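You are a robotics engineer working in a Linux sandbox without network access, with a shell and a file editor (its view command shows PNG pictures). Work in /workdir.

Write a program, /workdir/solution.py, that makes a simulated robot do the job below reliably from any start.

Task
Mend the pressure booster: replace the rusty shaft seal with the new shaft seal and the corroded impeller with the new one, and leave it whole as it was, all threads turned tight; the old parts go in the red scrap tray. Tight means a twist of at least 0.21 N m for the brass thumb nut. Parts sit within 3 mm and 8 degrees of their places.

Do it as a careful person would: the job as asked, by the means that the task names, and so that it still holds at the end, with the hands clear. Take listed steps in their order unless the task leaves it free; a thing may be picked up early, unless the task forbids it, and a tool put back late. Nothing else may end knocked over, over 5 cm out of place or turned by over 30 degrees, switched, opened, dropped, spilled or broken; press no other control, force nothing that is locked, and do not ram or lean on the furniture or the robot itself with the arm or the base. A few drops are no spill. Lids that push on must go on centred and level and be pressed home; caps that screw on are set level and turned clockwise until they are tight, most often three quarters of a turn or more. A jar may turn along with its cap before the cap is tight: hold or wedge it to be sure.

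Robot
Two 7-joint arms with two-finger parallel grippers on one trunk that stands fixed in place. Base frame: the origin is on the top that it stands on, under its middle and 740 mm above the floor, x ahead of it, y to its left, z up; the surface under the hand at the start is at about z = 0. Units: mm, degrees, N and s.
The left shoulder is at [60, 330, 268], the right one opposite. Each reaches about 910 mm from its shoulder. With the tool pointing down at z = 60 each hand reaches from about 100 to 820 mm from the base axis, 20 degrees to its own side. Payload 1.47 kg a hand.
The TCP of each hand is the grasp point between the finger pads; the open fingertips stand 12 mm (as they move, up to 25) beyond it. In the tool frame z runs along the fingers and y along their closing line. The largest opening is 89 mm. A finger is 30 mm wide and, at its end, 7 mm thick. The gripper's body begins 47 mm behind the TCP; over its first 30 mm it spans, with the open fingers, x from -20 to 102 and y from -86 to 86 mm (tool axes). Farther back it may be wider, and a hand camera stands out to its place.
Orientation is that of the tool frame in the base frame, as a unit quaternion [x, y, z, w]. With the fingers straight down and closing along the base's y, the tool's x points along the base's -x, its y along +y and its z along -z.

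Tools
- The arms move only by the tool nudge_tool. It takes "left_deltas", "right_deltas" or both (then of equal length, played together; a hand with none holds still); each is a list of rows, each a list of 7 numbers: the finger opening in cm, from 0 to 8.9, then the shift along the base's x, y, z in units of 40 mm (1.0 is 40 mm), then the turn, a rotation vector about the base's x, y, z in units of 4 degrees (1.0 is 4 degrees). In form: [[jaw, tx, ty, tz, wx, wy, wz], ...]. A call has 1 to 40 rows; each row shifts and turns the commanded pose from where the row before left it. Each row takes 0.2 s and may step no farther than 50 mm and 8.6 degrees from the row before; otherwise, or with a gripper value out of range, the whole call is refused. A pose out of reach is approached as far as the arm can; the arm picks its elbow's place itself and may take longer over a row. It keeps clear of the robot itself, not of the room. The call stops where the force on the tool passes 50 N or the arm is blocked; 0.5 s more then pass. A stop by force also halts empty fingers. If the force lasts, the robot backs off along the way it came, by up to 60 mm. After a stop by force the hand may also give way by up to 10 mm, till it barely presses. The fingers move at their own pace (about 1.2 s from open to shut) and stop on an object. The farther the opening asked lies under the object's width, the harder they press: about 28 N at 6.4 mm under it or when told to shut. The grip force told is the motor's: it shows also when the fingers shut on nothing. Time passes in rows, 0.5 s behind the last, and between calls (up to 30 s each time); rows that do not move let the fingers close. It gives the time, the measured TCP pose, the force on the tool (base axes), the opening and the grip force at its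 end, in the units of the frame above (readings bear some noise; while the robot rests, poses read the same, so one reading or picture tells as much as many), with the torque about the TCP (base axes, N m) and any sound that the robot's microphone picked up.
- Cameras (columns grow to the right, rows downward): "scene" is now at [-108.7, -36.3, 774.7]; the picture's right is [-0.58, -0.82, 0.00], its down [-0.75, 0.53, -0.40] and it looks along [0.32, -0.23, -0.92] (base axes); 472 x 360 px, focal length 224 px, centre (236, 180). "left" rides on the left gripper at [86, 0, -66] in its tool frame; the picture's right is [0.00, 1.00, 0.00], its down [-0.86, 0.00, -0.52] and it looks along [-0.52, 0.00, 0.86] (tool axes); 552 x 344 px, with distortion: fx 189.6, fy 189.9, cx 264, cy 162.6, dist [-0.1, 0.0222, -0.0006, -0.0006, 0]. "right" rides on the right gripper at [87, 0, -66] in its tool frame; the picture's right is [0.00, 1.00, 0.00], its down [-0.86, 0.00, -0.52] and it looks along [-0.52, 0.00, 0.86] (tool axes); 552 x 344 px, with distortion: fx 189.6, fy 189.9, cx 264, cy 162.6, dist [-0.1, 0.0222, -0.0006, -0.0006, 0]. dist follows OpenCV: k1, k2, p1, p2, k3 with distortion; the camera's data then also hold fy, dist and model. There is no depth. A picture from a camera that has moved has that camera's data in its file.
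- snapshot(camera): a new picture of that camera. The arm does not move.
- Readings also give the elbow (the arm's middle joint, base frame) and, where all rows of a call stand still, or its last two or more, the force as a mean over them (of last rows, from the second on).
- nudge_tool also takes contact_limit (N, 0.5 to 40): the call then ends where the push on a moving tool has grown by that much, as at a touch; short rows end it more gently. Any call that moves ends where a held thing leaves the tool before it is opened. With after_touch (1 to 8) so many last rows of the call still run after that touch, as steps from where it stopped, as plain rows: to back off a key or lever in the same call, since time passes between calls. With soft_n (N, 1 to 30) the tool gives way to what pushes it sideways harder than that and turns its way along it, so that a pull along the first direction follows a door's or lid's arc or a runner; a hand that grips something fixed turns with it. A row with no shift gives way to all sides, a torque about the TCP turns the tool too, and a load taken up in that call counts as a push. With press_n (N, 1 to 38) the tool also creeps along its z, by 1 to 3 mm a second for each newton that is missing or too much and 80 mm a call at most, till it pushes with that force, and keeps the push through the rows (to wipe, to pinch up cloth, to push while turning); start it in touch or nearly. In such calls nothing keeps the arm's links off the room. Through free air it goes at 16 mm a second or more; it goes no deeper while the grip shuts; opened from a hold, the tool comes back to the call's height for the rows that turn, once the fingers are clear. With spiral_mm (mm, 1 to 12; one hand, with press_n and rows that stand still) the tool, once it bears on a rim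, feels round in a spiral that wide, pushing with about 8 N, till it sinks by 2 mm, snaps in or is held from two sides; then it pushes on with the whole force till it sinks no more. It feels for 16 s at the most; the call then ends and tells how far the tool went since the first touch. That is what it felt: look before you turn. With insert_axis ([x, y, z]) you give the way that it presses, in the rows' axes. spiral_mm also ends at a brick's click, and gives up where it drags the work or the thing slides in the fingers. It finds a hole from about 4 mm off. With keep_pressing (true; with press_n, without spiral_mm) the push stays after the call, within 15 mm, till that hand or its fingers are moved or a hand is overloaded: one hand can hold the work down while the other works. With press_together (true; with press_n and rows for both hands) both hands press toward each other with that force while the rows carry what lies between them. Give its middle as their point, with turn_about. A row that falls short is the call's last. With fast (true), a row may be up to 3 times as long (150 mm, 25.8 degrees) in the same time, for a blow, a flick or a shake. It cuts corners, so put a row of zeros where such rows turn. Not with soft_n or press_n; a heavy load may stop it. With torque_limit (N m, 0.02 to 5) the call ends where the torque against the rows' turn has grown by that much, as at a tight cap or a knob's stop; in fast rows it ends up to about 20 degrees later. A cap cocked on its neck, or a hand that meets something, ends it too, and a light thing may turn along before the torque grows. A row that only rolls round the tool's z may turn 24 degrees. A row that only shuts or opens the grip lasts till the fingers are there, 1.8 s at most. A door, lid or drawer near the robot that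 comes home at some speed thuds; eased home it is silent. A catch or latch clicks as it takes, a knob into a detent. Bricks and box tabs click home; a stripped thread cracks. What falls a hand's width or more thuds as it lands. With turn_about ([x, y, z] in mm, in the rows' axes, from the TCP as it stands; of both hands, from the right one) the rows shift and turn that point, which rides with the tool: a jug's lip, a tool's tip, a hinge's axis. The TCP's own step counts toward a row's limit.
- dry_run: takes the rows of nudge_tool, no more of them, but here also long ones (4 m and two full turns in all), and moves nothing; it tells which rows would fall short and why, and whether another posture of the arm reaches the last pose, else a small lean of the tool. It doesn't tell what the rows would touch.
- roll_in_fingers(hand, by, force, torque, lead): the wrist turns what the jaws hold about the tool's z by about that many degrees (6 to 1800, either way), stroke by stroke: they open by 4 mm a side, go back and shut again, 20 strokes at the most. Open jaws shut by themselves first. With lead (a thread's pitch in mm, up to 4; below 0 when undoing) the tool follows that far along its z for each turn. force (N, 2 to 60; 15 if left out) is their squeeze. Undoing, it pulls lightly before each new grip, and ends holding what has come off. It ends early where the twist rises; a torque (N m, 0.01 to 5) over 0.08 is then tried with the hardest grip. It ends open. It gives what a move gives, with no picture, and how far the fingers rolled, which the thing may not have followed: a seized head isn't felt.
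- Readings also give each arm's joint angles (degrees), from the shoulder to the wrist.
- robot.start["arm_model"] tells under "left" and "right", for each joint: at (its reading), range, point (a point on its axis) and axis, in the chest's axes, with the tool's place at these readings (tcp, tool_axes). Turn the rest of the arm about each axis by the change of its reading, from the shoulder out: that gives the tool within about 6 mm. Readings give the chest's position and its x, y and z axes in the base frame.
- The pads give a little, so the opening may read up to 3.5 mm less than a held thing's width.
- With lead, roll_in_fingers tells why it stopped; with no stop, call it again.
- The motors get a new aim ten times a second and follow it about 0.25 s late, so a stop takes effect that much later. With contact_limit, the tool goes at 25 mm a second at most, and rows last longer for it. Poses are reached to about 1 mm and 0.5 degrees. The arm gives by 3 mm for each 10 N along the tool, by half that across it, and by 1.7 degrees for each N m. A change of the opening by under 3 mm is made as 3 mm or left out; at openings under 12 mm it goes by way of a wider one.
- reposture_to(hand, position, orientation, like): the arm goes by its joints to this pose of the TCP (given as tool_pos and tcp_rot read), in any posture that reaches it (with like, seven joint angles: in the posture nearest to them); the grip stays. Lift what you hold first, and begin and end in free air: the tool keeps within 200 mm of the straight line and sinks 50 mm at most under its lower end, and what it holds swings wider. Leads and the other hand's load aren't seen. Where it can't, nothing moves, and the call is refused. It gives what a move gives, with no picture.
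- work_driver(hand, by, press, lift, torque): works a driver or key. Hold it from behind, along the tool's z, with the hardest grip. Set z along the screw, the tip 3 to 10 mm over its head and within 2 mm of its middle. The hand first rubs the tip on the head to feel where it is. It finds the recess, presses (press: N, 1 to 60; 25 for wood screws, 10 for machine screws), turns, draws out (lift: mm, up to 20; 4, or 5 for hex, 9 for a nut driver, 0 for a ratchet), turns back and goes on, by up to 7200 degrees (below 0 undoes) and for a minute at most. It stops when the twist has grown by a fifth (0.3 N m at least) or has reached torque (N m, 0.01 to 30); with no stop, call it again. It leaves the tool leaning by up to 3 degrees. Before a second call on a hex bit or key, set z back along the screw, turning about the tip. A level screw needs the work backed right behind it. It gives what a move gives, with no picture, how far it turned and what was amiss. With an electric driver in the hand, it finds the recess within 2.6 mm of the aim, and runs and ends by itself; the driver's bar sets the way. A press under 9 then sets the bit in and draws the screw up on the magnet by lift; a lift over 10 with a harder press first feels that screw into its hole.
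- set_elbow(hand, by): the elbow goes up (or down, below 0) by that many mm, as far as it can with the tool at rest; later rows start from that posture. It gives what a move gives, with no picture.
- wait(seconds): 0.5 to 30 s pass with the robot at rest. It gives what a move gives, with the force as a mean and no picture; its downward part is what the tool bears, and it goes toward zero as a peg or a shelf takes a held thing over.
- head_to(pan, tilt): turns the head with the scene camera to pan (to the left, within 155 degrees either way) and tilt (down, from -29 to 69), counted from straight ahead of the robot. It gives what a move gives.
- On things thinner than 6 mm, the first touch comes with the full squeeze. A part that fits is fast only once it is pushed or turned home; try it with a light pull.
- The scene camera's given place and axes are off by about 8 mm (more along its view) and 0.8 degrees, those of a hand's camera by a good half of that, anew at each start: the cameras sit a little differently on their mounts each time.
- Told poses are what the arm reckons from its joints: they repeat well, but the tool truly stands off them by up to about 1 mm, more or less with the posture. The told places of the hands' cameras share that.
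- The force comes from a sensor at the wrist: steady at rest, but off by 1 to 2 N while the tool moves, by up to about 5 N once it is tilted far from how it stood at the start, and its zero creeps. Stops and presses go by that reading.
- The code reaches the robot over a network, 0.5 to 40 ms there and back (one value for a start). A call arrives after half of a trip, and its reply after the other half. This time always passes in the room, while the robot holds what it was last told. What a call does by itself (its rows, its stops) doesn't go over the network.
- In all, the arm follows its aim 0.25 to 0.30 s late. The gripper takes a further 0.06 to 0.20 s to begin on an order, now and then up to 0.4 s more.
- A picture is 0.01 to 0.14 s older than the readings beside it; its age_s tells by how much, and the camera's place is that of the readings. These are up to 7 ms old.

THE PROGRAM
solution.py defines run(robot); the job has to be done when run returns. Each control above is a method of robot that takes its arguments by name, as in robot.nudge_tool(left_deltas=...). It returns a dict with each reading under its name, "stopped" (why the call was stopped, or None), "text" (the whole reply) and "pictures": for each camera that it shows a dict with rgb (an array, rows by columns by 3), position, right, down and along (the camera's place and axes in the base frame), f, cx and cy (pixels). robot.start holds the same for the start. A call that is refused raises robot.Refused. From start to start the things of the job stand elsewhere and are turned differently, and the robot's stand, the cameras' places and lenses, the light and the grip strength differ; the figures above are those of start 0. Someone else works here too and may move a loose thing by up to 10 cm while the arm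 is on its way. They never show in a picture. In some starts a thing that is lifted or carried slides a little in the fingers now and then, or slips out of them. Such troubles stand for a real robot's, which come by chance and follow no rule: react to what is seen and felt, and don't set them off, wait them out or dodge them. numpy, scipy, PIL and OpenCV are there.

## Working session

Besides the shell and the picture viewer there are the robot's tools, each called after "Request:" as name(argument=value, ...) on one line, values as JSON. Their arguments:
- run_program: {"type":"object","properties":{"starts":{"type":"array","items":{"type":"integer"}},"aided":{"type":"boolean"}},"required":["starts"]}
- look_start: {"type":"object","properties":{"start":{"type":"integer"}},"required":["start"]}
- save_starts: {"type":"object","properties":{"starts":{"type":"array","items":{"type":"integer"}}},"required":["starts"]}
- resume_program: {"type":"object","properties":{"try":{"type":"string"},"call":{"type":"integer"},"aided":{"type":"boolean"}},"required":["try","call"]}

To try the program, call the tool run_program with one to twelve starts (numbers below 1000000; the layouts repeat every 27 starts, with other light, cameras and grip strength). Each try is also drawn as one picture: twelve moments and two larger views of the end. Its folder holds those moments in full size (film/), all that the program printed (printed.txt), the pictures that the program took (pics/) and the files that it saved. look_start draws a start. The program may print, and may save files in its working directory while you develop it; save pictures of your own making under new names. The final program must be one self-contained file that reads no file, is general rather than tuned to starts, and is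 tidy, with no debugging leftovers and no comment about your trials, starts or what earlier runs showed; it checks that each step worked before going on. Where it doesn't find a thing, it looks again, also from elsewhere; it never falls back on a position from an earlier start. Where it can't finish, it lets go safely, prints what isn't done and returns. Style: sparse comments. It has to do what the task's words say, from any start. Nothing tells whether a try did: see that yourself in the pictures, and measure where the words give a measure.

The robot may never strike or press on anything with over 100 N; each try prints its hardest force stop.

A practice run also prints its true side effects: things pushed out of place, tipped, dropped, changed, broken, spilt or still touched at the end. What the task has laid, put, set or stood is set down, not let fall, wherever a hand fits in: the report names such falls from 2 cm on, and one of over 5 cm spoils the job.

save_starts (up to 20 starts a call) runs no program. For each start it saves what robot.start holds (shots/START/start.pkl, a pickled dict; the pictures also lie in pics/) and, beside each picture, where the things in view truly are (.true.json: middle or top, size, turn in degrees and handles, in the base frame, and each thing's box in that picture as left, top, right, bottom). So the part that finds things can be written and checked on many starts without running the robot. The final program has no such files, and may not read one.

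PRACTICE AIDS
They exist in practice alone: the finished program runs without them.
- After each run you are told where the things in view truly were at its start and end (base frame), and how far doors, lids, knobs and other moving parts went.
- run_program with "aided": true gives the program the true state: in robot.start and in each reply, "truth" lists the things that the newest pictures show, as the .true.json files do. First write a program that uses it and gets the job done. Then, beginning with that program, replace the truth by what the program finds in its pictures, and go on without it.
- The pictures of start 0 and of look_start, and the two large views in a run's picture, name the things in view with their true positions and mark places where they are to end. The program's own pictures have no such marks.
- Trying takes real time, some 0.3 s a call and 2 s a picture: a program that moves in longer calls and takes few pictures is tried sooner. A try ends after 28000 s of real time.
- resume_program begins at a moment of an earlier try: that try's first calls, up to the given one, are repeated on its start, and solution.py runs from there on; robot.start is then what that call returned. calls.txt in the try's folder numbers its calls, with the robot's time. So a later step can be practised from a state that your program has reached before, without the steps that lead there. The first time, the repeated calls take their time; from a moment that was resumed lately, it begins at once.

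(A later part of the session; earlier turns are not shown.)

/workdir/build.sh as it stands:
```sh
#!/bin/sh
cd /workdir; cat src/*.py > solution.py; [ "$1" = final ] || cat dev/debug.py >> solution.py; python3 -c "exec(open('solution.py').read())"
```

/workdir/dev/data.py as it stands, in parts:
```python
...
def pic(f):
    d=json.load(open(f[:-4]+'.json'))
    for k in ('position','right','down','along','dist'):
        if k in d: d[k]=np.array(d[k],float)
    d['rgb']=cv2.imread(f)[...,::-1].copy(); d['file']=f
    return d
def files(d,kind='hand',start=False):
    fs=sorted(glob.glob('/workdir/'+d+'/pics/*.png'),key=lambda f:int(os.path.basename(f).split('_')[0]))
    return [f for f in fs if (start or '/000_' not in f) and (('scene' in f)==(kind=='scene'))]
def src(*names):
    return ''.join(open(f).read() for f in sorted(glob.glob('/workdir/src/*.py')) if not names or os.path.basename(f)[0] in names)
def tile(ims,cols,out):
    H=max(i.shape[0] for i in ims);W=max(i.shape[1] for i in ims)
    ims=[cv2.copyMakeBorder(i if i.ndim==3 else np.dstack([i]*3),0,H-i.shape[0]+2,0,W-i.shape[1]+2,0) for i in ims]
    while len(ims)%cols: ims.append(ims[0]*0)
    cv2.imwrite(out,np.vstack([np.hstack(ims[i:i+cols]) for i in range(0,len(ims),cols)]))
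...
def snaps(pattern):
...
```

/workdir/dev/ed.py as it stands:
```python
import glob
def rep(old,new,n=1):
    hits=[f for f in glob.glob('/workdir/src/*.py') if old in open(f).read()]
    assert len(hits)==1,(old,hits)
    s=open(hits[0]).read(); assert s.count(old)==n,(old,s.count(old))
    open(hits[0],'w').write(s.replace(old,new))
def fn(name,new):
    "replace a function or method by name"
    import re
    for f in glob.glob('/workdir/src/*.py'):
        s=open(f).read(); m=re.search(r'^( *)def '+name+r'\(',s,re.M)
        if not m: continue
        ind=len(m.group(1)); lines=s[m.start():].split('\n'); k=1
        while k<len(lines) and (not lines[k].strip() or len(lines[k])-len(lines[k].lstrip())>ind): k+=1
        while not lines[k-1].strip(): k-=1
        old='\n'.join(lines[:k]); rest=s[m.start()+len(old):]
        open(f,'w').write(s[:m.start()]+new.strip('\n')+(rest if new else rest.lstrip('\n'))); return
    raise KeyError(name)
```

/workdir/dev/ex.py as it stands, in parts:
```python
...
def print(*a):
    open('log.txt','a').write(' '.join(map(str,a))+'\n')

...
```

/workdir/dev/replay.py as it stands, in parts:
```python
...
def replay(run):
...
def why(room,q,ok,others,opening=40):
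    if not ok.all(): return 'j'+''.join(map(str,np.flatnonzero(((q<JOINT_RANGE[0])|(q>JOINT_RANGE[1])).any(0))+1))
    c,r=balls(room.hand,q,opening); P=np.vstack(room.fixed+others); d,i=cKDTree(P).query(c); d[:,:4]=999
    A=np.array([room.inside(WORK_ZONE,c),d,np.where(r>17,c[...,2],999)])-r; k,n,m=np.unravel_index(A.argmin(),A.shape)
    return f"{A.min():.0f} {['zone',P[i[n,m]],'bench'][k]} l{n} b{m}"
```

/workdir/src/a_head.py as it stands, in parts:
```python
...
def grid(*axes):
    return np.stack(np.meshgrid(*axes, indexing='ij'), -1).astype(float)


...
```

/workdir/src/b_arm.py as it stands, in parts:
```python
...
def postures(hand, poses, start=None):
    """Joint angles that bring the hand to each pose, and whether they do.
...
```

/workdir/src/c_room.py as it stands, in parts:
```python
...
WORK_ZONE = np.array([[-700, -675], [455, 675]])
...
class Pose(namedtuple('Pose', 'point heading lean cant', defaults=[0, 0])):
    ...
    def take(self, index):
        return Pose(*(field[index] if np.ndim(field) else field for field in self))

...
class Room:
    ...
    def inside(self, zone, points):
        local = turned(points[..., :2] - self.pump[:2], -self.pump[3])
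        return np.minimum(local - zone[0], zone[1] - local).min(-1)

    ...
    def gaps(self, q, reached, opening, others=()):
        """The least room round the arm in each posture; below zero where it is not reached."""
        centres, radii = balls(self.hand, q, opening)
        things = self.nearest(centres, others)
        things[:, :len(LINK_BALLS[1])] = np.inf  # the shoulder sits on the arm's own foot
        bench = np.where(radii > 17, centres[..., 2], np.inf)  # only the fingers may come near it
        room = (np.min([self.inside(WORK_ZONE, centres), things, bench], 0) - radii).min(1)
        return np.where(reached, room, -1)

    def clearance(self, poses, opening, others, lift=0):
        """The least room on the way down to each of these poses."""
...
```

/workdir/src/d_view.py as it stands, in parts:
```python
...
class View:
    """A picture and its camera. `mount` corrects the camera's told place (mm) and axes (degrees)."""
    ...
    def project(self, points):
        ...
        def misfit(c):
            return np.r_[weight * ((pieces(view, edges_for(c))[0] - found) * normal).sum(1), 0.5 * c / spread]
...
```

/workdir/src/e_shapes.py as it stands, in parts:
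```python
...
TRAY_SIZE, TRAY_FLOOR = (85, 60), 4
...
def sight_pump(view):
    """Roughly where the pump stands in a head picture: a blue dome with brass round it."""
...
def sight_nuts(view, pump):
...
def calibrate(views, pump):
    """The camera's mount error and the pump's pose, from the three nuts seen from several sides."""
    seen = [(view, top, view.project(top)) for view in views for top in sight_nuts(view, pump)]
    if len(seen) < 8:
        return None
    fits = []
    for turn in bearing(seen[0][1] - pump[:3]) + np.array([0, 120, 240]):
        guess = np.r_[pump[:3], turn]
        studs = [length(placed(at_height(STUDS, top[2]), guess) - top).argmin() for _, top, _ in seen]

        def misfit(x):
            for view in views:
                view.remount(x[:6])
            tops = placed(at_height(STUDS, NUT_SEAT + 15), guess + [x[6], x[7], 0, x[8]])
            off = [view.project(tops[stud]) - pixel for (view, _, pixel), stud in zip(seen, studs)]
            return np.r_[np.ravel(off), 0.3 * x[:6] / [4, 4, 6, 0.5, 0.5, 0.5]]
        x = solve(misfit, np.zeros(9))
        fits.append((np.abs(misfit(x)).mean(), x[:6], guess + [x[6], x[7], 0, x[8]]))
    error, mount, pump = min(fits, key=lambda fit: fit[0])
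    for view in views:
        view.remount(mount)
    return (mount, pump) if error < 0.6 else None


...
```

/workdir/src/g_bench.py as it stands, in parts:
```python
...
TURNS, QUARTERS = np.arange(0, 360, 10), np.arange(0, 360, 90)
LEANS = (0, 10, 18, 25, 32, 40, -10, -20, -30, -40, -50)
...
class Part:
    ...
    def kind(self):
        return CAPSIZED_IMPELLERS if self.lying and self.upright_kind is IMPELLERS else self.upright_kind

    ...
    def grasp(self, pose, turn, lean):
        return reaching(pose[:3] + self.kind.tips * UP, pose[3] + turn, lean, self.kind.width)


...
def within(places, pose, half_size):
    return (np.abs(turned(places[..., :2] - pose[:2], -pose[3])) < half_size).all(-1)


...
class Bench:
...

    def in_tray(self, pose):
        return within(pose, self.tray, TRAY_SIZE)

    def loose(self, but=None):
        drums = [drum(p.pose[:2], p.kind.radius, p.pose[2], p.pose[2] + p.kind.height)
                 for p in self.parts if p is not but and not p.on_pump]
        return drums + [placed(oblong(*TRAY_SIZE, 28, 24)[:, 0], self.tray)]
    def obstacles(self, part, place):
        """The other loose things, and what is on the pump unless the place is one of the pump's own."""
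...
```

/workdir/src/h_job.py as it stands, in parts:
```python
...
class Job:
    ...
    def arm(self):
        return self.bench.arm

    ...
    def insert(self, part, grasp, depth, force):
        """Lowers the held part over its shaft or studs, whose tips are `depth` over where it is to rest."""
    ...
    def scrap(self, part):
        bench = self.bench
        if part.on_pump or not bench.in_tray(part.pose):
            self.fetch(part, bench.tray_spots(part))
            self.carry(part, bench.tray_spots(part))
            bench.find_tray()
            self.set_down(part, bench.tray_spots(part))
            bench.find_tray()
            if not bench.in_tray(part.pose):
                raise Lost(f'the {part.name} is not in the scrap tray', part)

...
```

View /workdir/v/a.png

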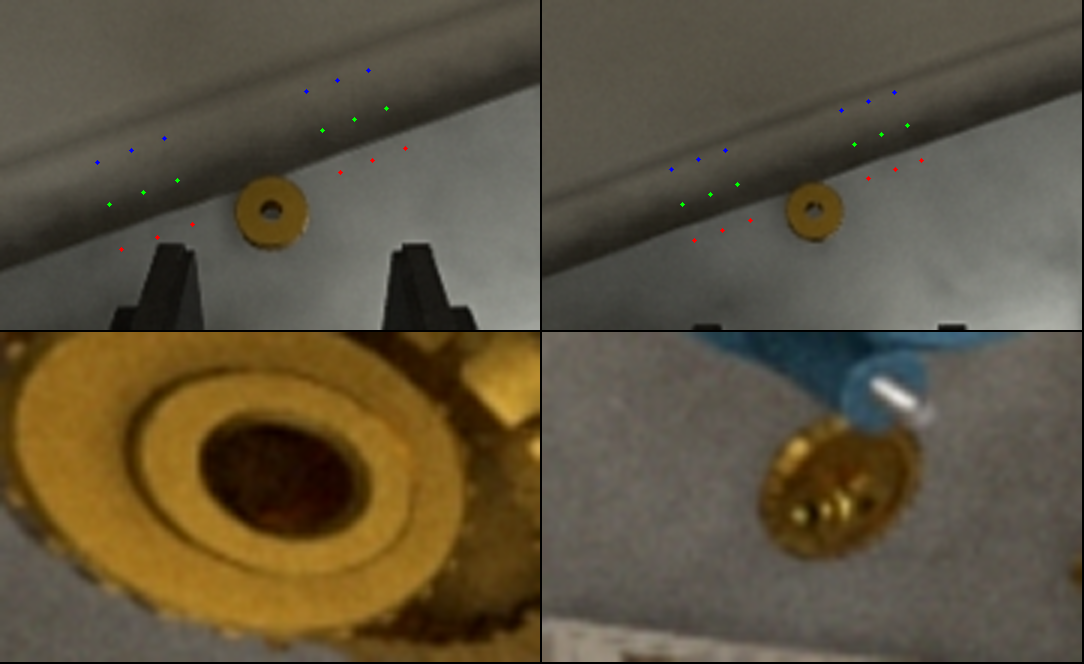

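```bash
cd /workdir; cat > /tmp/e.py <<'EOF'
import sys; sys.path.insert(0,'dev')
from ed import *
rep("""        bench = np.where(radii > 17, centres[..., 2], np.inf)  # only the fingers may come near it
        room = (np.min([self.inside(WORK_ZONE, centres), things, bench], 0) - radii).min(1)
""","""        fingers = radii <= 17  # only they may come near the bench and the walls
        bench, walls = np.where(fingers, np.inf, centres[..., 2]), self.inside(WORK_ZONE, centres) + 37 * fingers
        room = (np.min([walls, things, bench], 0) - radii).min(1)
""")
EOF
python3 /tmp/e.py; cat > /tmp/t.py <<'EOF'
import sys; sys.path.insert(0,'/workdir/dev')
from data import *
exec(src()); np.set_printoptions(precision=1,suppress=True)
run='043_start218'
p=sight_pump(View(pic(files('runs/'+run,'scene',True)[0]))); print(p)
ims=[]
for s in [s for s in snaps(run) if 'find_pump' in s['where']]:
    v=View(pic(s['file'])); N=list(sight_nuts(v,p)); print(s['n'],s['hand'][0][2]//1,*N)
    im=v.picture['rgb'][...,::-1].copy()
    for t in N: cv2.circle(im,tuple(v.project(t).astype(int).tolist()),2,(0,0,255),-1)
    ims.append(im[20:280,130:400])
tile(ims,4,'v/a.png')
EOF
python3 /tmp/t.py; grep -c "calibrate None" runs/0[234]*/log.txt | grep -v ":0"
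```

```text
[136. 186.   0.   0.]
4 349.0 [203.2 181.8 179. ] [115.  235.7 179. ] [115.5 127.6 179. ]
6 264.0 [204.7 174.7 179. ] [117. 228. 179.] [117.3 121.7 179. ]
8 264.0 [212.2 177.4 179. ] [124.7 231.2 179. ] [124. 124. 179.]
10 350.0 [210.2 184.9 179. ] [121.5 238.9 179. ] [157.4 120.9 179. ]
12 349.0 [211.8 182.5 179. ] [123.7 236.9 179. ] [123.2 127.9 179. ]
14 265.0 [208.8 174.2 179. ] [121.  228.1 179. ] [120.8 121.3 179. ]
16 350.0 [203.2 179.4 179. ] [114.5 232.9 179. ] [115.1 125.2 179. ]
21 350.0 [203.  181.7 179. ] [114.6 235.9 179. ] [115.3 127.8 179. ]
23 264.0 [204.6 175.2 179. ] [116.4 228.6 179. ] [116.9 122.1 179. ]
25 264.0 [212.2 177.2 179. ] [124.8 230.9 179. ] [124.2 123.9 179. ]
27 350.0 [210.  184.6 179. ] [121.5 238.4 179. ]
runs/043_start218/log.txt:2
```

View /workdir/v/a.png

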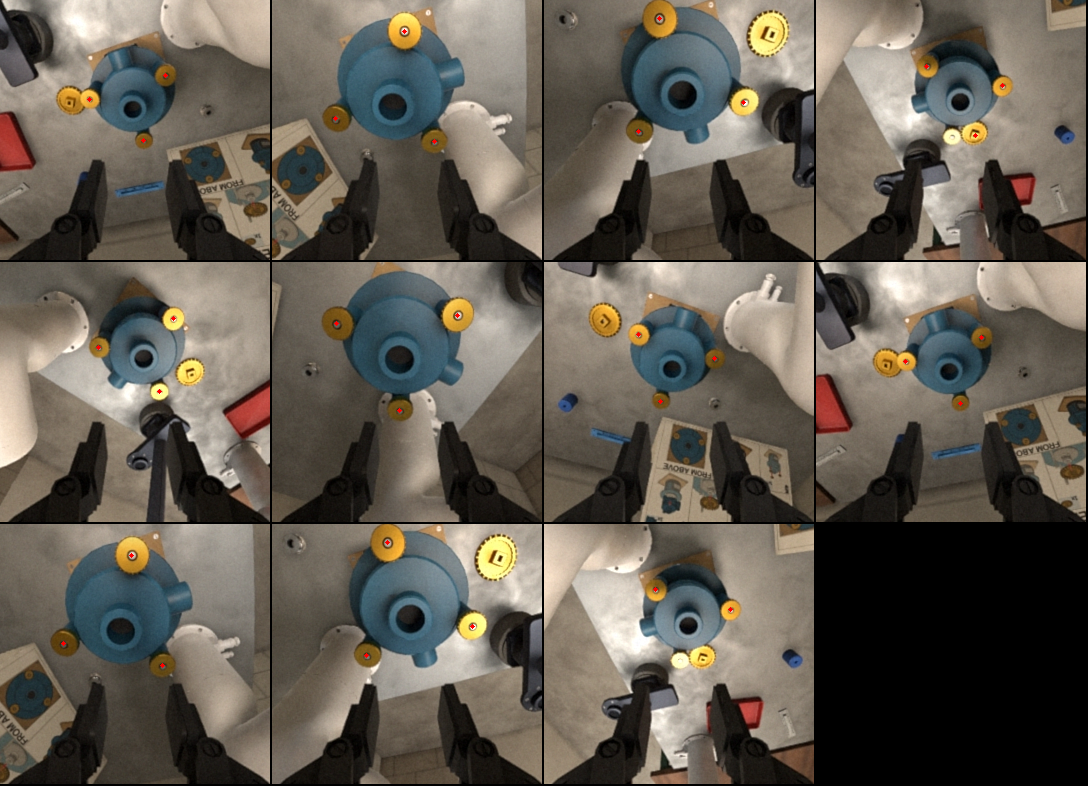

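```bash
cd /workdir; cat > /tmp/e.py <<'EOF'
import sys; sys.path.insert(0,'dev')
from ed import *
rep("fits.append((np.abs(misfit(x)).mean(), x[:6]","fits.append((np.abs(misfit(x)).clip(0, 3).mean(), x[:6]")
EOF
python3 /tmp/e.py; cat > /tmp/t.py <<'EOF'
import sys; sys.path.insert(0,'/workdir/dev')
from data import *
exec(src().replace("    error, mount, pump = min(fits","    print(np.sort([f[0] for f in fits]).round(2),end=' ')\n    error, mount, pump = min(fits")); np.set_printoptions(precision=2,suppress=True)
for run in ['043_start218']+sorted(os.path.basename(d) for d in glob.glob('runs/043*'))[5:]:
    p=sight_pump(View(pic(files('runs/'+run,'scene',True)[0])))
    V=[View(pic(s['file'])) for s in snaps(run) if 'find_pump' in s['where'] and s['cam']!='scene'][:4]
    r=calibrate(V,p); print(run,r and r[1].round(1))
EOF
python3 /tmp/t.py
```

```text
[0.31 1.09 1.1 ] 043_start218 [147.5 179.7   0.    0. ]
[0.14 0.82 0.87] 043_start219 [102.7 171.2   0.  179.9]
[0.12 0.85 0.98] 043_start221 [148.8 181.2   0.    0.5]
[0.2  0.92 1.09] 043_start223 [  97.3 -171.1    0.    -0.2]
[0.16 0.67 1.05] 043_start224 [148.2  80.    0.   -0.3]
[0.2  0.93 0.94] 043_start231 [ 151.6  -79.9    0.  -179.5]
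[0.11 0.77 0.97] 043_start234 [146.8 180.1   0.   -0.4]
[0.19 0.84 1.02] 043_start240 [ 152.  -180.5    0.   180. ]
```

```bash
cd /workdir; sed -n 658,665p runs/043_start219/log.txt | cut -c1-130; N=$(sed -n 664p runs/043_start219/log.txt | cut -d' ' -f1); echo $N; python3 dev/resume.py 043_start219 $N "b.nuts[2].strayed=True; go(12,14)"
```

```text
    > approach nut False (-55, 10)
    > free_spots nut [-107.3, 146.2] [147.7, -28.8] [-147.3, 206.2] [-42.3, 116.2] [-152.3, 481.2] [202.7, 16.2]
440 attempt.screw_on.fetch_upright.fetch.put_aside.take_up.pick.move 1038.9 [130.4, 114.4, 369.1] F [-0.6, 0.6, 0.1] Tz -0.03 gap 
    > approach nut False (-55, 10)
PRINT While screwing the nuts on: there is no room for the hand at the nut.
STATE [[40.4, 170.1, 164.0, 0.0], [130.6, 115.1, 164.0, 0.0], [-367.4, 251.7, 0.0, 6.0], [102.4, 170.2, 112.0, 179.9], [-19.4, 508
441 attempt.recover.let_go.move 1040.8 [130.4, 114.4, 369.1] F [-0.5, 0.5, 0.1] Tz -0.03 gap 39.2 N0 q7 -2
442 attempt.recover.seek.look_round.look_from.travel.swing_to 1043.2 [170.2, -131.0, 369.4] F [-0.6, 0.5, 0.3] Tz -0.01 gap 39.2 N
441
[[  40.  170.  164.    0.]
 [ 131.  115.  164.    0.]
 [-367.  252.    0.    6.]
 [ 102.  170.  112.  180.]
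 [ -19.  509.    4.  110.]
 [  60.  496.    4.   20.]
 [ 102.  170.  139.  450.]
 [ 102.  170.  117.  300.]]
```

Request:
resume_program(try="043_start219", call=441, aided=true)

```text
start 219: the program ran to its end; ended at 1460 s after 146 calls; force stops 0; side effects: pump old seal was dropped, not set down; picture: runs/044_start219/film.png
truly, at the start (base frame, mm): new shaft seal middle [259.0, -124.0, 11.0], turned -175.0 degrees; new impeller middle [103.0, -147.0, 10.0], turned 134.0 degrees; booster casing middle [103.0, 170.0, 152.0], turned 90.0 degrees; brass thumb nut middle [40.0, 170.0, 172.0], turned 90.0 degrees; brass thumb nut middle [130.0, 115.0, 172.0], turned 90.0 degrees; brass thumb nut middle [130.0, 225.0, 172.0], turned 90.0 degrees
truly, at the end (base frame, mm): booster casing middle [104.0, 171.0, 152.0], turned 90.0 degrees; brass thumb nut middle [40.0, 170.0, 172.0], turned -36.0 degrees; brass thumb nut middle [130.0, 115.0, 172.0], turned -17.0 degrees; brass thumb nut middle [130.0, 225.0, 172.0], turned 135.0 degrees; rusty shaft seal middle [253.0, 203.0, 11.0], turned 106.0 degrees
While screwing the nuts on: there is no room for the hand at the nut.
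While screwing the nuts on: the fingers did not get the nut.
done
```

```bash
cd /workdir; grep -n "# rusty" runs/043_start219/log.txt | tail -3; grep -n "# rusty" runs/044_start219/log.txt | head -3;  ./lg 044_start219 1 150 150 | grep -v -E "SNAP|look_from|search|stroke|tighten|swing_to|hover.rise|look_closely" | head -70
```

```text
339:        # rusty shaft seal [60, 496, 23] -71 5
341:        # rusty shaft seal [60, 497, 16] -71 2
343:        # rusty shaft seal [60, 497, 15] -71 0
76:        # rusty shaft seal [253, 203, 11] 106 0
1 fetch.pick 1055.7 [130.8 114.3 369.0] F [-0.5 0.5 0.1] Tz -0.02 gap 38.8 N0
 > approach nut False None
 > free_spots nut [-107.3 146.2] [147.7 -28.8] [-147.3 206.2] [-42.3 116.2] [-152.3 481.2] [202.7 16.2]
2 take_up.pick 1056.7 [130.8 114.3 369.0] F [-0.5 0.4 0.1] Tz -0.02 gap 38.8 N0
 > approach nut False None
PRINT While screwing the nuts on: there is no room for the hand at the nut.
3 recover.let_go 1058.6 [130.8 114.3 369.0] F [-0.5 0.5 0.1] Tz -0.02 gap 38.8 N0
 > match 3 0 1.77 [-156.2 458.0 0.0 6.0]
 > match 3 360 1.25 [-153.7 458.0 0.0 46.0]
 > seek nut [-156.2 458.0 0.0 6.0] False
30 pick.rise 1129.0 [-147.6 462.1 369.4] F [-0.5 0.4 0.1] Tz -0.03 gap 38.8 N0
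31 fetch.pick 1129.8 [-147.6 462.1 368.9] F [-0.5 0.4 0.1] Tz -0.02 gap 38.8 N0
 > approach nut True (140 10)
34 pick.descend 1144.9 [-167.8 464.5 84.5] F [-0.6 0.4 0.1] Tz -0.01 gap 38.8 N0
 > see nut True [-159.7 458.1 0.0 0.9]
36 pick.settle 1145.9 [-166.1 461.5 48.5] F [-0.5 0.3 0.3] Tz 0.00 gap 38.8 N0
37 fetch.pick 1147.7 [-162.4 460.0 29.3] F [-0.5 0.7 0.3] Tz -0.02 gap 38.8 N0
38 pick.grip 1149.2 [-162.3 459.9 29.2] F [-0.7 0.5 0.2] Tz -0.01 gap 27.6 N18
 # blue float [-128 390 21] 101 0
 # blue nozzle strip [-231 250 8] 89 0
 # booster casing [104 171 152] 90 0
 # nut [-156 457 8] -126 180
 # nut [130 115 172] -17 0
 # nut [40 170 172] -36 0
 # corroded impeller [-20 510 14] -70 0
 # grey nozzle strip [-128 670 8] 104 0
 # new impeller [102 170 149] 90 0
 # new shaft seal [102 170 128] 117 0
 # red scrap tray [11 495 14] 88 0
39 fetch.pick 1150.1 [-162.6 459.7 37.0] F [-0.5 0.3 -0.4] Tz -0.01 gap 27.6 N18
 # nut [-156 457 15] -126 180
40 pick.rise 1152.3 [-195.2 478.8 259.2] F [-0.8 0.3 -0.3] Tz -0.01 gap 27.6 N19
 # nut [-189 476 237] -126 180
 > holds_inverted True
 > free_spots nut [-107.3 146.2] [-137.3 166.2] [147.7 -28.8] [172.7 -3.8] [172.7 -53.8] [-77.3 126.2] [-167.3 146.2] [-157.3 196.2] [-152.3 481.2] [2
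 # nut [-126 549 238] 153 172
 > tipping_place [-152.3 481.2 0.0 69.5]
 # nut [-180 458 237] -58 180
 # rusty shaft seal [253 203 11] 106 0
 > slide nut 2.8 0.0
48 fetch_upright.set_down 1164.3 [-161.6 473.7 77.2] F [-0.7 0.3 -0.2] Tz -0.03 gap 27.6 N19
 # nut [-156 478 55] -57 180
49 fetch_upright.set_down 1166.7 [-155.2 478.9 39.1] F [-0.8 0.3 -0.2] Tz -0.03 gap 27.6 N18
 # nut [-150 484 17] -58 180
50 set_down.touch 1169.1 [-155.6 479.2 29.1] F [-0.8 0.2 0.6] Tz -0.02 gap 27.6 N18 STOP9 touch; the commanded pose now lies on the row's line as far 
 # nut [-150 484 8] -58 180
51 set_down.release 1170.0 [-155.6 479.2 29.0] F [-0.8 0.4 0.3] Tz -0.02 gap 38.8 N0
52 set_down.rise 1173.0 [-201.5 442.1 369.1] F [-0.7 0.3 0.0] Tz -0.03 gap 38.8 N0
55 tip_over.descend 1189.5 [-147.5 487.4 57.5] F [-0.7 0.5 0.3] Tz 0.03 gap 38.8 N0
56 tip_over.touch 1194.6 [-149.5 490.5 27.9] F [-0.6 0.3 0.3] Tz 0.01 gap 38.8 N0 STOP20 touch; the commanded pose now lies on the row's line as far a
57 tip_over.grip 1196.4 [-149.7 490.7 28.5] F [-0.2 1.2 3.9] Tz 0.02 gap 27.6 N19
 # nut [-152 484 8] -56 180
58 fetch_upright.tip_over 1201.7 [-160.2 460.3 45.6] F [-0.8 0.3 -0.7] Tz -0.16 gap 27.6 N19
 # nut [-153 479 35] -28 100
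59 tip_over.touch 1204.0 [-160.2 460.6 35.5] F [-1.0 0.9 -0.9] Tz -0.17 gap 27.6 N18 STOP9 touch; the commanded pose now lies on the row's line as far
 # nut [-153 479 25] -28 100
60 tip_over.release 1205.2 [-160.1 460.6 35.4] F [-1.0 0.8 -0.2] Tz -0.17 gap 38.8 N0
 # nut [-160 459 8] 1 0
61 fetch_upright.tip_over 1208.3 [-149.5 489.6 67.6] F [-0.5 0.4 0.3] Tz 0.01 gap 38.8 N0
62 tip_over.descend 1209.1 [-148.4 488.6 60.6] F [-0.5 0.5 0.0] Tz 0.03 gap 38.8 N0
63 tip_over.touch 1213.6 [-148.7 489.2 31.1] F [-0.6 0.3 0.0] Tz 0.01 gap 38.8 N0
64 tip_over.grip 1215.0 [-148.7 489.2 31.0] F [-0.7 0.4 0.2] Tz 0.02 gap 21.7 N0
PRINT While screwing the nuts on: the fingers did not get the nut.
65 recover.let_go 1216.1 [-148.7 489.2 31.0] F [-0.5 0.4 0.2] Tz 0.01 gap 35.7 N0
66 let_go.rise 1230.8 [-112.0 591.2 368.5] F [-0.7 0.4 0.0] Tz 0.02 gap 35.7 N0
 > match 3 0 1.92 [-160.1 459.7 0.0 6.0]
 > match 3 360 1.35 [-159.6 461.2 0.0 346.0]
 > seek nut [-160.1 459.7 0.0 6.0] False
89 pick.rise 1297.0 [-159.6 460.2 369.7] F [-0.7 0.6 -0.1] Tz -0.03 gap 35.7 N0
90 fetch.pick 1298.3 [-159.8 460.3 369.5] F [-0.8 0.6 0.2] Tz -0.03 gap 38.8 N0
```

```bash
cd /workdir; ./at 043_start240 1 5 60 150 | grep -v -E "SNAP|look_from|search|swing_to|hover.rise|look_closely" | head -18; cat > /tmp/t.py <<'EOF'
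import sys; sys.path.insert(0,'/workdir/dev')
from replay import *
j=replay('043_start219'); b=j.bench; arm=b.arm; n=b.nuts[2]
for x in (-360,-367.4,-371):
    n.pose=np.array([x,251.7,0,6]); others=b.obstacles(n,n.pose)
    H=grid(TURNS,LEANS).reshape(-1,2); G=n.grasp(n.pose,*H.T); c=arm.room.clearance(G,n.opening,others)
    ok=postures(arm.hand,G)[1]; c[c==-1]=-99
    for i in np.argsort(-c)[:3]: print(x,H[i],'%.1f'%c[i],why(arm.room,*postures(arm.hand,G.take(i)),others,n.opening))
EOF
python3 /tmp/t.py
```

```text
 # corroded impeller [258 173 226] 70 0
 > slide old impeller 5.3 -0.0
163 scrap.set_down 401.7 [257.1 171.5 88.5] F [-0.1 -0.1 0.0] Tz -0.01 gap 13.6 N0 STOP6 the held thing left the tool
 # corroded impeller [259 173 14] 70 0
PRINT While scrapping the corroded impeller: the old impeller slipped out of the fingers.
164 recover.let_go 403.0 [257.1 171.5 88.5] F [-0.1 -0.1 0.0] Tz -0.01 gap 35.7 N0
165 let_go.rise 414.8 [256.4 172.1 368.2] F [-0.1 0.0 -0.1] Tz -0.02 gap 35.7 N0
 > match 3 180 1.72 [259.0 172.3 4.0 74.0]
 > match 3 180 1.30 [259.0 172.8 4.0 64.0]
 > seek old impeller [259.0 172.3 4.0 74.0] False
190 pick.rise 478.9 [260.5 172.1 368.3] F [0.1 0.0 -0.4] Tz -0.01 gap 35.7 N0
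191 fetch.pick 479.8 [260.6 172.0 369.2] F [-0.1 0.1 -0.3] Tz -0.01 gap 39.5 N0
 > approach rusty seal True (240 0)
194 pick.descend 489.8 [152.5 -179.9 225.9] F [-0.1 0.0 -0.1] Tz -0.01 gap 39.5 N0
195 pick.settle 490.7 [151.2 -180.6 171.8] F [0.0 0.1 -0.2] Tz -0.01 gap 39.5 N0
196 pick.settle 491.5 [152.3 -179.9 174.2] F [0.1 0.0 -0.3] Tz -0.02 gap 39.5 N0
197 fetch.pick 493.4 [152.5 -180.3 145.6] F [0.0 -0.1 -0.1] Tz -0.01 gap 39.5 N0
198 pick.grip 495.3 [152.3 -180.2 145.9] F [-0.5 0.1 0.2] Tz -0.05 gap 27.3 N21
-360 [170. -30.] -1.2 j1
-360 [330.  25.] -1.7 j1
-360 [230. -40.] -1.8 j1
-367.4 [230. -30.] -3.5 j1
-367.4 [320.  40.] -5.9 -40 zone l0 b21
-367.4 [10. 25.] -7.6 j17
-371 [180. -50.] -2.3 j
-371 [230. -20.] -2.5 j1
-371 [230. -30.] -7.1 j1
```

```bash
cd /workdir; cat > /tmp/e.py <<'EOF'
import sys; sys.path.insert(0,'dev')
from ed import *
rep("""    def in_tray(self, pose):
        return within(pose, self.tray, TRAY_SIZE)
""","""    def in_tray(self, pose):
        return within(pose, self.tray, TRAY_SIZE)

    def is_scrapped(self, part):
        return within(part.pose, self.tray, np.subtract(TRAY_SIZE, 0.8 * part.kind.radius))
""")
rep("        if part.on_pump or not bench.in_tray(part.pose):","        if not bench.is_scrapped(part):")
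rep("""            if not bench.in_tray(part.pose):
                raise Lost""","""            if not bench.is_scrapped(part):
                raise Lost""")
EOF
python3 /tmp/e.py; cat > /tmp/t.py <<'EOF'
import sys; sys.path.insert(0,'/workdir/dev')
from replay import *
j=replay('043_start216'); b=j.bench; arm=b.arm; n=b.nuts[2]
for x in (450,460,468,473):
    n.pose=np.array([148.+x,-420,0,6]); others=b.obstacles(n,n.pose)
    H=grid(TURNS,LEANS).reshape(-1,2); G=n.grasp(n.pose,*H.T); c=arm.room.clearance(G,n.opening,others)
    c[c==-1]=-99
    for i in np.argsort(-c)[:2]: print(x,H[i],'%.1f'%c[i],why(arm.room,*postures(arm.hand,G.take(i)),others,n.opening))
EOF
python3 /tmp/t.py
```

```text
450 [180.  32.] 12.8 -11 zone l0 b34
450 [190.  32.] 11.8 -15 zone l0 b34
460 [200.  40.] 7.0 -28 zone l0 b34
460 [190.  40.] 7.0 -24 zone l0 b34
468 [180.  40.] 7.0 -28 zone l0 b34
468 [190.  40.] 4.8 -32 zone l0 b34
473 [180.  40.] 3.6 -33 zone l0 b34
473 [190.  40.] -0.2 -37 zone l0 b34
```

```bash
cd /workdir; ./build.sh
```

```text
(no output)
```

Request:
run_program(starts=[243,244,245,246,247,249,252,253,256,259,260,269], aided=true)

```text
start 243: the program ran to its end; ended at 1135 s after 465 calls; force stops 0; side effects: none; picture: runs/045_start243/film.png
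truly, at the start (base frame, mm): new shaft seal middle [71.0, 56.0, 11.0], turned 44.0 degrees; new impeller middle [201.0, 73.0, 10.0], turned 143.0 degrees; booster casing middle [147.0, -120.0, 152.0], turned -90.0 degrees; brass thumb nut middle [210.0, -120.0, 172.0], turned -90.0 degrees; brass thumb nut middle [120.0, -65.0, 172.0], turned -90.0 degrees; brass thumb nut middle [120.0, -175.0, 172.0], turned -90.0 degrees; pump scrap top [160.0, -513.0, 4.0], turned -91.0 degrees; booster leaflet middle [438.0, 147.0, 133.0], turned -81.0 degrees
truly, at the end (base frame, mm): new impeller middle [148.0, -120.0, 149.0], turned 90.0 degrees; booster casing middle [146.0, -119.0, 152.0], turned -90.0 degrees; brass thumb nut middle [210.0, -120.0, 172.0], turned 161.0 degrees; brass thumb nut middle [120.0, -65.0, 172.0], turned 180.0 degrees; brass thumb nut middle [120.0, -175.0, 172.0], turned 173.0 degrees; rusty shaft seal middle [211.0, -515.0, 15.0], turned -155.0 degrees; corroded impeller middle [128.0, -516.0, 14.0], turned 110.0 degrees; pump scrap top [160.0, -513.0, 4.0], turned -91.0 degrees
While screwing the nuts on: the nut slipped out of the fingers.
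The pressure booster is mended.

start 244: the program ran to its end; ended at 926 s after 387 calls; force stops 0; side effects: none; picture: runs/045_start244/film.png
truly, at the start (base frame, mm): new shaft seal middle [228.0, 27.0, 11.0], turned -150.0 degrees; new impeller middle [176.0, 145.0, 10.0], turned 157.0 degrees; booster casing middle [147.0, -120.0, 152.0], turned -90.0 degrees; brass thumb nut middle [210.0, -120.0, 172.0], turned -90.0 degrees; brass thumb nut middle [120.0, -65.0, 172.0], turned -90.0 degrees; brass thumb nut middle [120.0, -175.0, 172.0], turned -90.0 degrees; pump scrap top [92.0, -483.0, 4.0], turned -61.0 degrees; booster leaflet middle [443.0, 161.0, 133.0], turned -93.0 degrees; blue nozzle strip middle [478.0, -200.0, 8.0], turned -92.0 degrees; blue float middle [378.0, -340.0, 21.0], turned -79.0 degrees
truly, at the end (base frame, mm): new shaft seal middle [148.0, -120.0, 128.0], turned -156.0 degrees; new impeller middle [148.0, -120.0, 149.0], turned 90.0 degrees; booster casing middle [147.0, -121.0, 152.0], turned -90.0 degrees; brass thumb nut middle [210.0, -120.0, 172.0], turned 158.0 degrees; brass thumb nut middle [120.0, -65.0, 172.0], turned -178.0 degrees; brass thumb nut middle [120.0, -175.0, 172.0], turned -174.0 degrees; rusty shaft seal middle [137.0, -459.0, 15.0], turned 73.0 degrees; corroded impeller middle [67.0, -498.0, 14.0], turned 120.0 degrees; pump scrap top [93.0, -483.0, 4.0], turned -61.0 degrees
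The pressure booster is mended.

start 245: the program ran to its end; ended at 1103 s after 450 calls; force stops 0; side effects: none; picture: runs/045_start245/film.png
truly, at the start (base frame, mm): new shaft seal middle [271.0, 332.0, 11.0], turned -15.0 degrees; new impeller middle [152.0, 24.0, 10.0], turned 147.0 degrees; booster casing middle [147.0, 180.0, 152.0], turned -90.0 degrees; brass thumb nut middle [210.0, 180.0, 172.0], turned -90.0 degrees; brass thumb nut middle [120.0, 235.0, 172.0], turned -90.0 degrees; brass thumb nut middle [120.0, 125.0, 172.0], turned -90.0 degrees; pump scrap top [200.0, -203.0, 4.0], turned -101.0 degrees; blue float middle [378.0, -40.0, 21.0], turned -79.0 degrees; blue nozzle strip middle [478.0, 100.0, 8.0], turned -92.0 degrees; booster leaflet middle [455.0, 421.0, 133.0], turned -91.0 degrees
truly, at the end (base frame, mm): booster casing middle [147.0, 180.0, 152.0], turned -89.0 degrees; brass thumb nut middle [210.0, 180.0, 172.0], turned 147.0 degrees; brass thumb nut middle [120.0, 235.0, 172.0], turned 15.0 degrees; brass thumb nut middle [120.0, 125.0, 172.0], turned 121.0 degrees; rusty shaft seal middle [153.0, -192.0, 15.0], turned 25.0 degrees; corroded impeller middle [233.0, -209.0, 14.0], turned -70.0 degrees; pump scrap top [200.0, -203.0, 4.0], turned -101.0 degrees; booster leaflet middle [455.0, 421.0, 133.0], turned -91.0 degrees
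While fitting the new impeller: the new impeller slipped out of the fingers.
The pressure booster is mended.

start 246: the program ran to its end; ended at 1111 s after 452 calls; force stops 0; side effects: none; picture: runs/045_start246/film.png
truly, at the start (base frame, mm): new shaft seal middle [259.0, -124.0, 11.0], turned -175.0 degrees; new impeller middle [103.0, -147.0, 10.0], turned 134.0 degrees; booster casing middle [103.0, 170.0, 152.0], turned 90.0 degrees; brass thumb nut middle [40.0, 170.0, 172.0], turned 90.0 degrees; brass thumb nut middle [130.0, 115.0, 172.0], turned 90.0 degrees; brass thumb nut middle [130.0, 225.0, 172.0], turned 90.0 degrees; pump scrap top [11.0, 494.0, 4.0], turned 88.0 degrees
truly, at the end (base frame, mm): booster casing middle [103.0, 170.0, 152.0], turned 90.0 degrees; brass thumb nut middle [40.0, 170.0, 172.0], turned -38.0 degrees; brass thumb nut middle [130.0, 115.0, 172.0], turned -17.0 degrees; brass thumb nut middle [130.0, 225.0, 172.0], turned -157.0 degrees; rusty shaft seal middle [56.0, 496.0, 15.0], turned -62.0 degrees
The pressure booster is mended.

start 247: the program ran to its end; ended at 1215 s after 504 calls; force stops 0; side effects: none; picture: runs/045_start247/film.png
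truly, at the start (base frame, mm): new shaft seal middle [126.0, -145.0, 11.0], turned 91.0 degrees; new impeller middle [136.0, -60.0, 10.0], turned 30.0 degrees; booster casing middle [153.0, 120.0, 152.0], turned 90.0 degrees; brass thumb nut middle [90.0, 120.0, 172.0], turned 90.0 degrees; brass thumb nut middle [180.0, 65.0, 172.0], turned 90.0 degrees; brass thumb nut middle [180.0, 175.0, 172.0], turned 90.0 degrees; pump scrap top [241.0, 492.0, 4.0], turned 121.0 degrees; red scrap tray middle [241.0, 492.0, 14.0], turned 121.0 degrees
truly, at the end (base frame, mm): booster casing middle [153.0, 121.0, 152.0], turned 90.0 degrees; brass thumb nut middle [90.0, 120.0, 172.0], turned -23.0 degrees; brass thumb nut middle [180.0, 65.0, 172.0], turned -8.0 degrees; brass thumb nut middle [180.0, 175.0, 172.0], turned -79.0 degrees; rusty shaft seal middle [199.0, 464.0, 15.0], turned -175.0 degrees; corroded impeller middle [265.0, 506.0, 14.0], turned -140.0 degrees; pump scrap top [241.0, 492.0, 4.0], turned 121.0 degrees
While scrapping the corroded impeller: the old impeller slipped out of the fingers.
While fitting the new impeller: the new impeller slipped out of the fingers.
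While screwing the nuts on: the fingers did not get the nut.
The pressure booster is mended.

start 249: the program ran to its end; ended at 958 s after 407 calls; force stops 0; side effects: none; picture: runs/045_start249/film.png
truly, at the start (base frame, mm): new shaft seal middle [121.0, 44.0, 11.0], turned -18.0 degrees; new impeller middle [4.0, 166.0, 10.0], turned 146.0 degrees; booster casing middle [147.0, -120.0, 152.0], turned -90.0 degrees; brass thumb nut middle [210.0, -120.0, 172.0], turned -90.0 degrees; brass thumb nut middle [120.0, -65.0, 172.0], turned -90.0 degrees; brass thumb nut middle [120.0, -175.0, 172.0], turned -90.0 degrees; pump scrap top [176.0, -480.0, 4.0], turned -84.0 degrees; blue float middle [378.0, -340.0, 21.0], turned -79.0 degrees; blue nozzle strip middle [478.0, -200.0, 8.0], turned -92.0 degrees; booster leaflet middle [328.0, 238.0, 133.0], turned -95.0 degrees; red scrap tray middle [176.0, -480.0, 14.0], turned -84.0 degrees
truly, at the end (base frame, mm): booster casing middle [147.0, -121.0, 152.0], turned -90.0 degrees; brass thumb nut middle [210.0, -120.0, 172.0], turned 161.0 degrees; brass thumb nut middle [120.0, -65.0, 172.0], turned 179.0 degrees; brass thumb nut middle [120.0, -175.0, 172.0], turned 170.0 degrees; rusty shaft seal middle [127.0, -487.0, 15.0], turned 140.0 degrees; corroded impeller middle [212.0, -477.0, 14.0], turned 140.0 degrees; pump scrap top [176.0, -480.0, 4.0], turned -84.0 degrees; booster leaflet middle [328.0, 238.0, 133.0], turned -95.0 degrees
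The pressure booster is mended.

start 252: the program ran to its end; ended at 1153 s after 461 calls; force stops 0; side effects: none; picture: runs/045_start252/film.png
truly, at the start (base frame, mm): new shaft seal middle [111.0, 24.0, 11.0], turned 146.0 degrees; new impeller middle [218.0, 412.0, 10.0], turned 73.0 degrees; booster casing middle [147.0, 180.0, 152.0], turned -90.0 degrees; brass thumb nut middle [210.0, 180.0, 172.0], turned -90.0 degrees; brass thumb nut middle [120.0, 235.0, 172.0], turned -90.0 degrees; brass thumb nut middle [120.0, 125.0, 172.0], turned -90.0 degrees; pump scrap top [220.0, -205.0, 4.0], turned -89.0 degrees; blue float middle [378.0, -40.0, 21.0], turned -79.0 degrees; blue nozzle strip middle [478.0, 100.0, 8.0], turned -92.0 degrees; booster leaflet middle [432.0, 448.0, 133.0], turned -74.0 degrees
truly, at the end (base frame, mm): booster casing middle [147.0, 180.0, 152.0], turned -90.0 degrees; brass thumb nut middle [210.0, 180.0, 172.0], turned 152.0 degrees; brass thumb nut middle [120.0, 235.0, 172.0], turned 90.0 degrees; brass thumb nut middle [120.0, 125.0, 172.0], turned 151.0 degrees; rusty shaft seal middle [271.0, -203.0, 15.0], turned -35.0 degrees; corroded impeller middle [189.0, -203.0, 14.0], turned -20.0 degrees; pump scrap top [220.0, -205.0, 4.0], turned -89.0 degrees; booster leaflet middle [432.0, 448.0, 133.0], turned -74.0 degrees
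The pressure booster is mended.

start 253: the program ran to its end; ended at 1136 s after 469 calls; force stops 0; side effects: none; picture: runs/045_start253/film.png
truly, at the start (base frame, mm): new impeller middle [185.0, 225.0, 10.0], turned 136.0 degrees; booster casing middle [147.0, -120.0, 152.0], turned -90.0 degrees; brass thumb nut middle [210.0, -120.0, 172.0], turned -90.0 degrees; brass thumb nut middle [120.0, -65.0, 172.0], turned -90.0 degrees; brass thumb nut middle [120.0, -175.0, 172.0], turned -90.0 degrees; booster leaflet middle [415.0, 143.0, 133.0], turned -79.0 degrees
truly, at the end (base frame, mm): new impeller middle [148.0, -120.0, 149.0], turned -90.0 degrees; booster casing middle [147.0, -121.0, 152.0], turned -90.0 degrees; brass thumb nut middle [210.0, -120.0, 172.0], turned 14.0 degrees; brass thumb nut middle [120.0, -65.0, 172.0], turned -177.0 degrees; brass thumb nut middle [120.0, -175.0, 172.0], turned 174.0 degrees; rusty shaft seal middle [111.0, -514.0, 15.0], turned -72.0 degrees; corroded impeller middle [26.0, -524.0, 14.0], turned 80.0 degrees; pump scrap top [58.0, -512.0, 4.0], turned -90.0 degrees
While screwing the nuts on: the nut slipped out of the fingers.
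The pressure booster is mended.

start 256: the program ran to its end; ended at 922 s after 378 calls; force stops 0; side effects: none; picture: runs/045_start256/film.png
truly, at the start (base frame, mm): new shaft seal middle [265.0, -6.0, 11.0], turned 75.0 degrees; new impeller middle [187.0, 125.0, 10.0], turned -143.0 degrees; booster casing middle [147.0, -120.0, 152.0], turned -90.0 degrees; brass thumb nut middle [210.0, -120.0, 172.0], turned -90.0 degrees; brass thumb nut middle [120.0, -65.0, 172.0], turned -90.0 degrees; brass thumb nut middle [120.0, -175.0, 172.0], turned -90.0 degrees; pump scrap top [50.0, -514.0, 4.0], turned -101.0 degrees; booster leaflet middle [406.0, 139.0, 133.0], turned -89.0 degrees; blue float middle [378.0, -340.0, 21.0], turned -79.0 degrees
truly, at the end (base frame, mm): new shaft seal middle [148.0, -120.0, 128.0], turned 95.0 degrees; new impeller middle [148.0, -120.0, 149.0], turned -91.0 degrees; booster casing middle [146.0, -119.0, 152.0], turned -90.0 degrees; brass thumb nut middle [210.0, -120.0, 172.0], turned -159.0 degrees; brass thumb nut middle [120.0, -65.0, 172.0], turned 136.0 degrees; brass thumb nut middle [120.0, -175.0, 172.0], turned 162.0 degrees; rusty shaft seal middle [5.0, -508.0, 15.0], turned 120.0 degrees; corroded impeller middle [79.0, -531.0, 14.0], turned 80.0 degrees; pump scrap top [50.0, -514.0, 4.0], turned -101.0 degrees
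The pressure booster is mended.

start 259: the program ran to its end; ended at 1036 s after 422 calls; force stops 0; side effects: none; picture: runs/045_start259/film.png
truly, at the start (base frame, mm): new shaft seal middle [73.0, -57.0, 11.0], turned -86.0 degrees; new impeller middle [179.0, 31.0, 10.0], turned -69.0 degrees; booster casing middle [97.0, -170.0, 152.0], turned -90.0 degrees; brass thumb nut middle [160.0, -170.0, 172.0], turned -90.0 degrees; brass thumb nut middle [70.0, -115.0, 172.0], turned -90.0 degrees; brass thumb nut middle [70.0, -225.0, 172.0], turned -90.0 degrees; pump scrap top [-8.0, -553.0, 4.0], turned -82.0 degrees; booster leaflet middle [386.0, 64.0, 133.0], turned -93.0 degrees; blue float middle [328.0, -390.0, 21.0], turned -79.0 degrees; grey nozzle strip middle [328.0, -670.0, 8.0], turned -76.0 degrees
truly, at the end (base frame, mm): new impeller middle [98.0, -170.0, 149.0], turned -91.0 degrees; booster casing middle [96.0, -170.0, 152.0], turned -90.0 degrees; brass thumb nut middle [160.0, -170.0, 172.0], turned 161.0 degrees; brass thumb nut middle [70.0, -115.0, 172.0], turned 147.0 degrees; brass thumb nut middle [70.0, -225.0, 172.0], turned 97.0 degrees; rusty shaft seal middle [40.0, -547.0, 15.0], turned -15.0 degrees; corroded impeller middle [-39.0, -559.0, 14.0], turned 60.0 degrees; pump scrap top [-8.0, -553.0, 4.0], turned -82.0 degrees
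The pressure booster is mended.

start 260: the program ran to its end; ended at 1056 s after 426 calls; force stops 0; side effects: none; picture: runs/045_start260/film.png
truly, at the start (base frame, mm): new shaft seal middle [30.0, 189.0, 11.0], turned 41.0 degrees; new impeller middle [254.0, 325.0, 10.0], turned -59.0 degrees; booster casing middle [147.0, 180.0, 152.0], turned -90.0 degrees; brass thumb nut middle [210.0, 180.0, 172.0], turned -90.0 degrees; brass thumb nut middle [120.0, 235.0, 172.0], turned -90.0 degrees; brass thumb nut middle [120.0, 125.0, 172.0], turned -90.0 degrees; pump scrap top [218.0, -162.0, 4.0], turned -118.0 degrees; booster leaflet middle [451.0, 416.0, 133.0], turned -84.0 degrees; blue float middle [378.0, -40.0, 21.0], turned -79.0 degrees; blue nozzle strip middle [478.0, 100.0, 8.0], turned -92.0 degrees; red scrap tray middle [218.0, -162.0, 14.0], turned -118.0 degrees
truly, at the end (base frame, mm): booster casing middle [147.0, 179.0, 152.0], turned -90.0 degrees; brass thumb nut middle [210.0, 180.0, 172.0], turned 149.0 degrees; brass thumb nut middle [120.0, 235.0, 172.0], turned 90.0 degrees; brass thumb nut middle [120.0, 125.0, 172.0], turned 148.0 degrees; rusty shaft seal middle [179.0, -139.0, 15.0], turned -65.0 degrees; corroded impeller middle [248.0, -178.0, 14.0], turned -70.0 degrees; pump scrap top [218.0, -162.0, 4.0], turned -118.0 degrees; booster leaflet middle [451.0, 416.0, 133.0], turned -84.0 degrees
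The pressure booster is mended.

start 269: the program ran to its end; ended at 1369 s after 602 calls; force stops 0; side effects: none; picture: runs/045_start269/film.png
truly, at the start (base frame, mm): new shaft seal middle [208.0, -30.0, 11.0], turned -148.0 degrees; new impeller middle [293.0, 220.0, 10.0], turned -106.0 degrees; booster casing middle [147.0, 80.0, 152.0], turned -90.0 degrees; brass thumb nut middle [210.0, 80.0, 172.0], turned -90.0 degrees; brass thumb nut middle [120.0, 135.0, 172.0], turned -90.0 degrees; brass thumb nut middle [120.0, 25.0, 172.0], turned -90.0 degrees; pump scrap top [189.0, -167.0, 4.0], turned -115.0 degrees; booster leaflet middle [469.0, 327.0, 133.0], turned -88.0 degrees; blue float middle [378.0, -140.0, 21.0], turned -79.0 degrees; blue nozzle strip middle [478.0, 0.0, 8.0], turned -92.0 degrees
truly, at the end (base frame, mm): new shaft seal middle [208.0, -30.0, 11.0], turned -148.0 degrees; new impeller middle [293.0, 220.0, 10.0], turned -106.0 degrees; booster casing middle [342.0, -1.0, 40.0], turned -50.0 degrees; brass thumb nut middle [298.0, 421.0, 8.0], turned -81.0 degrees; brass thumb nut middle [327.0, 140.0, 8.0], turned -155.0 degrees; brass thumb nut middle [292.0, 531.0, 8.0], turned -71.0 degrees; rusty shaft seal middle [148.0, 80.0, 128.0], turned -90.0 degrees; corroded impeller middle [362.0, 637.0, 10.0], turned 146.0 degrees; pump scrap top [189.0, -167.0, 4.0], turned -115.0 degrees; booster leaflet middle [469.0, 327.0, 133.0], turned -88.0 degrees
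While scrapping the corroded impeller: the old impeller slipped out of the fingers.
While scrapping the corroded impeller: the old impeller slipped out of the fingers.
While scrapping the corroded impeller: the old impeller was not found.
While scrapping the corroded impeller: the hand met something on its way down.
While scrapping the corroded impeller: the old impeller did not come down on its place.
While scrapping the corroded impeller: the old impeller did not come down on its place.
While scrapping the corroded impeller: the old impeller did not come down on its place.
While scrapping the corroded impeller: the old impeller did not come down on its place.
While scrapping the corroded impeller: the old impeller did not come down on its place.
Not done: scrapping the corroded impeller and all that follows it.
```

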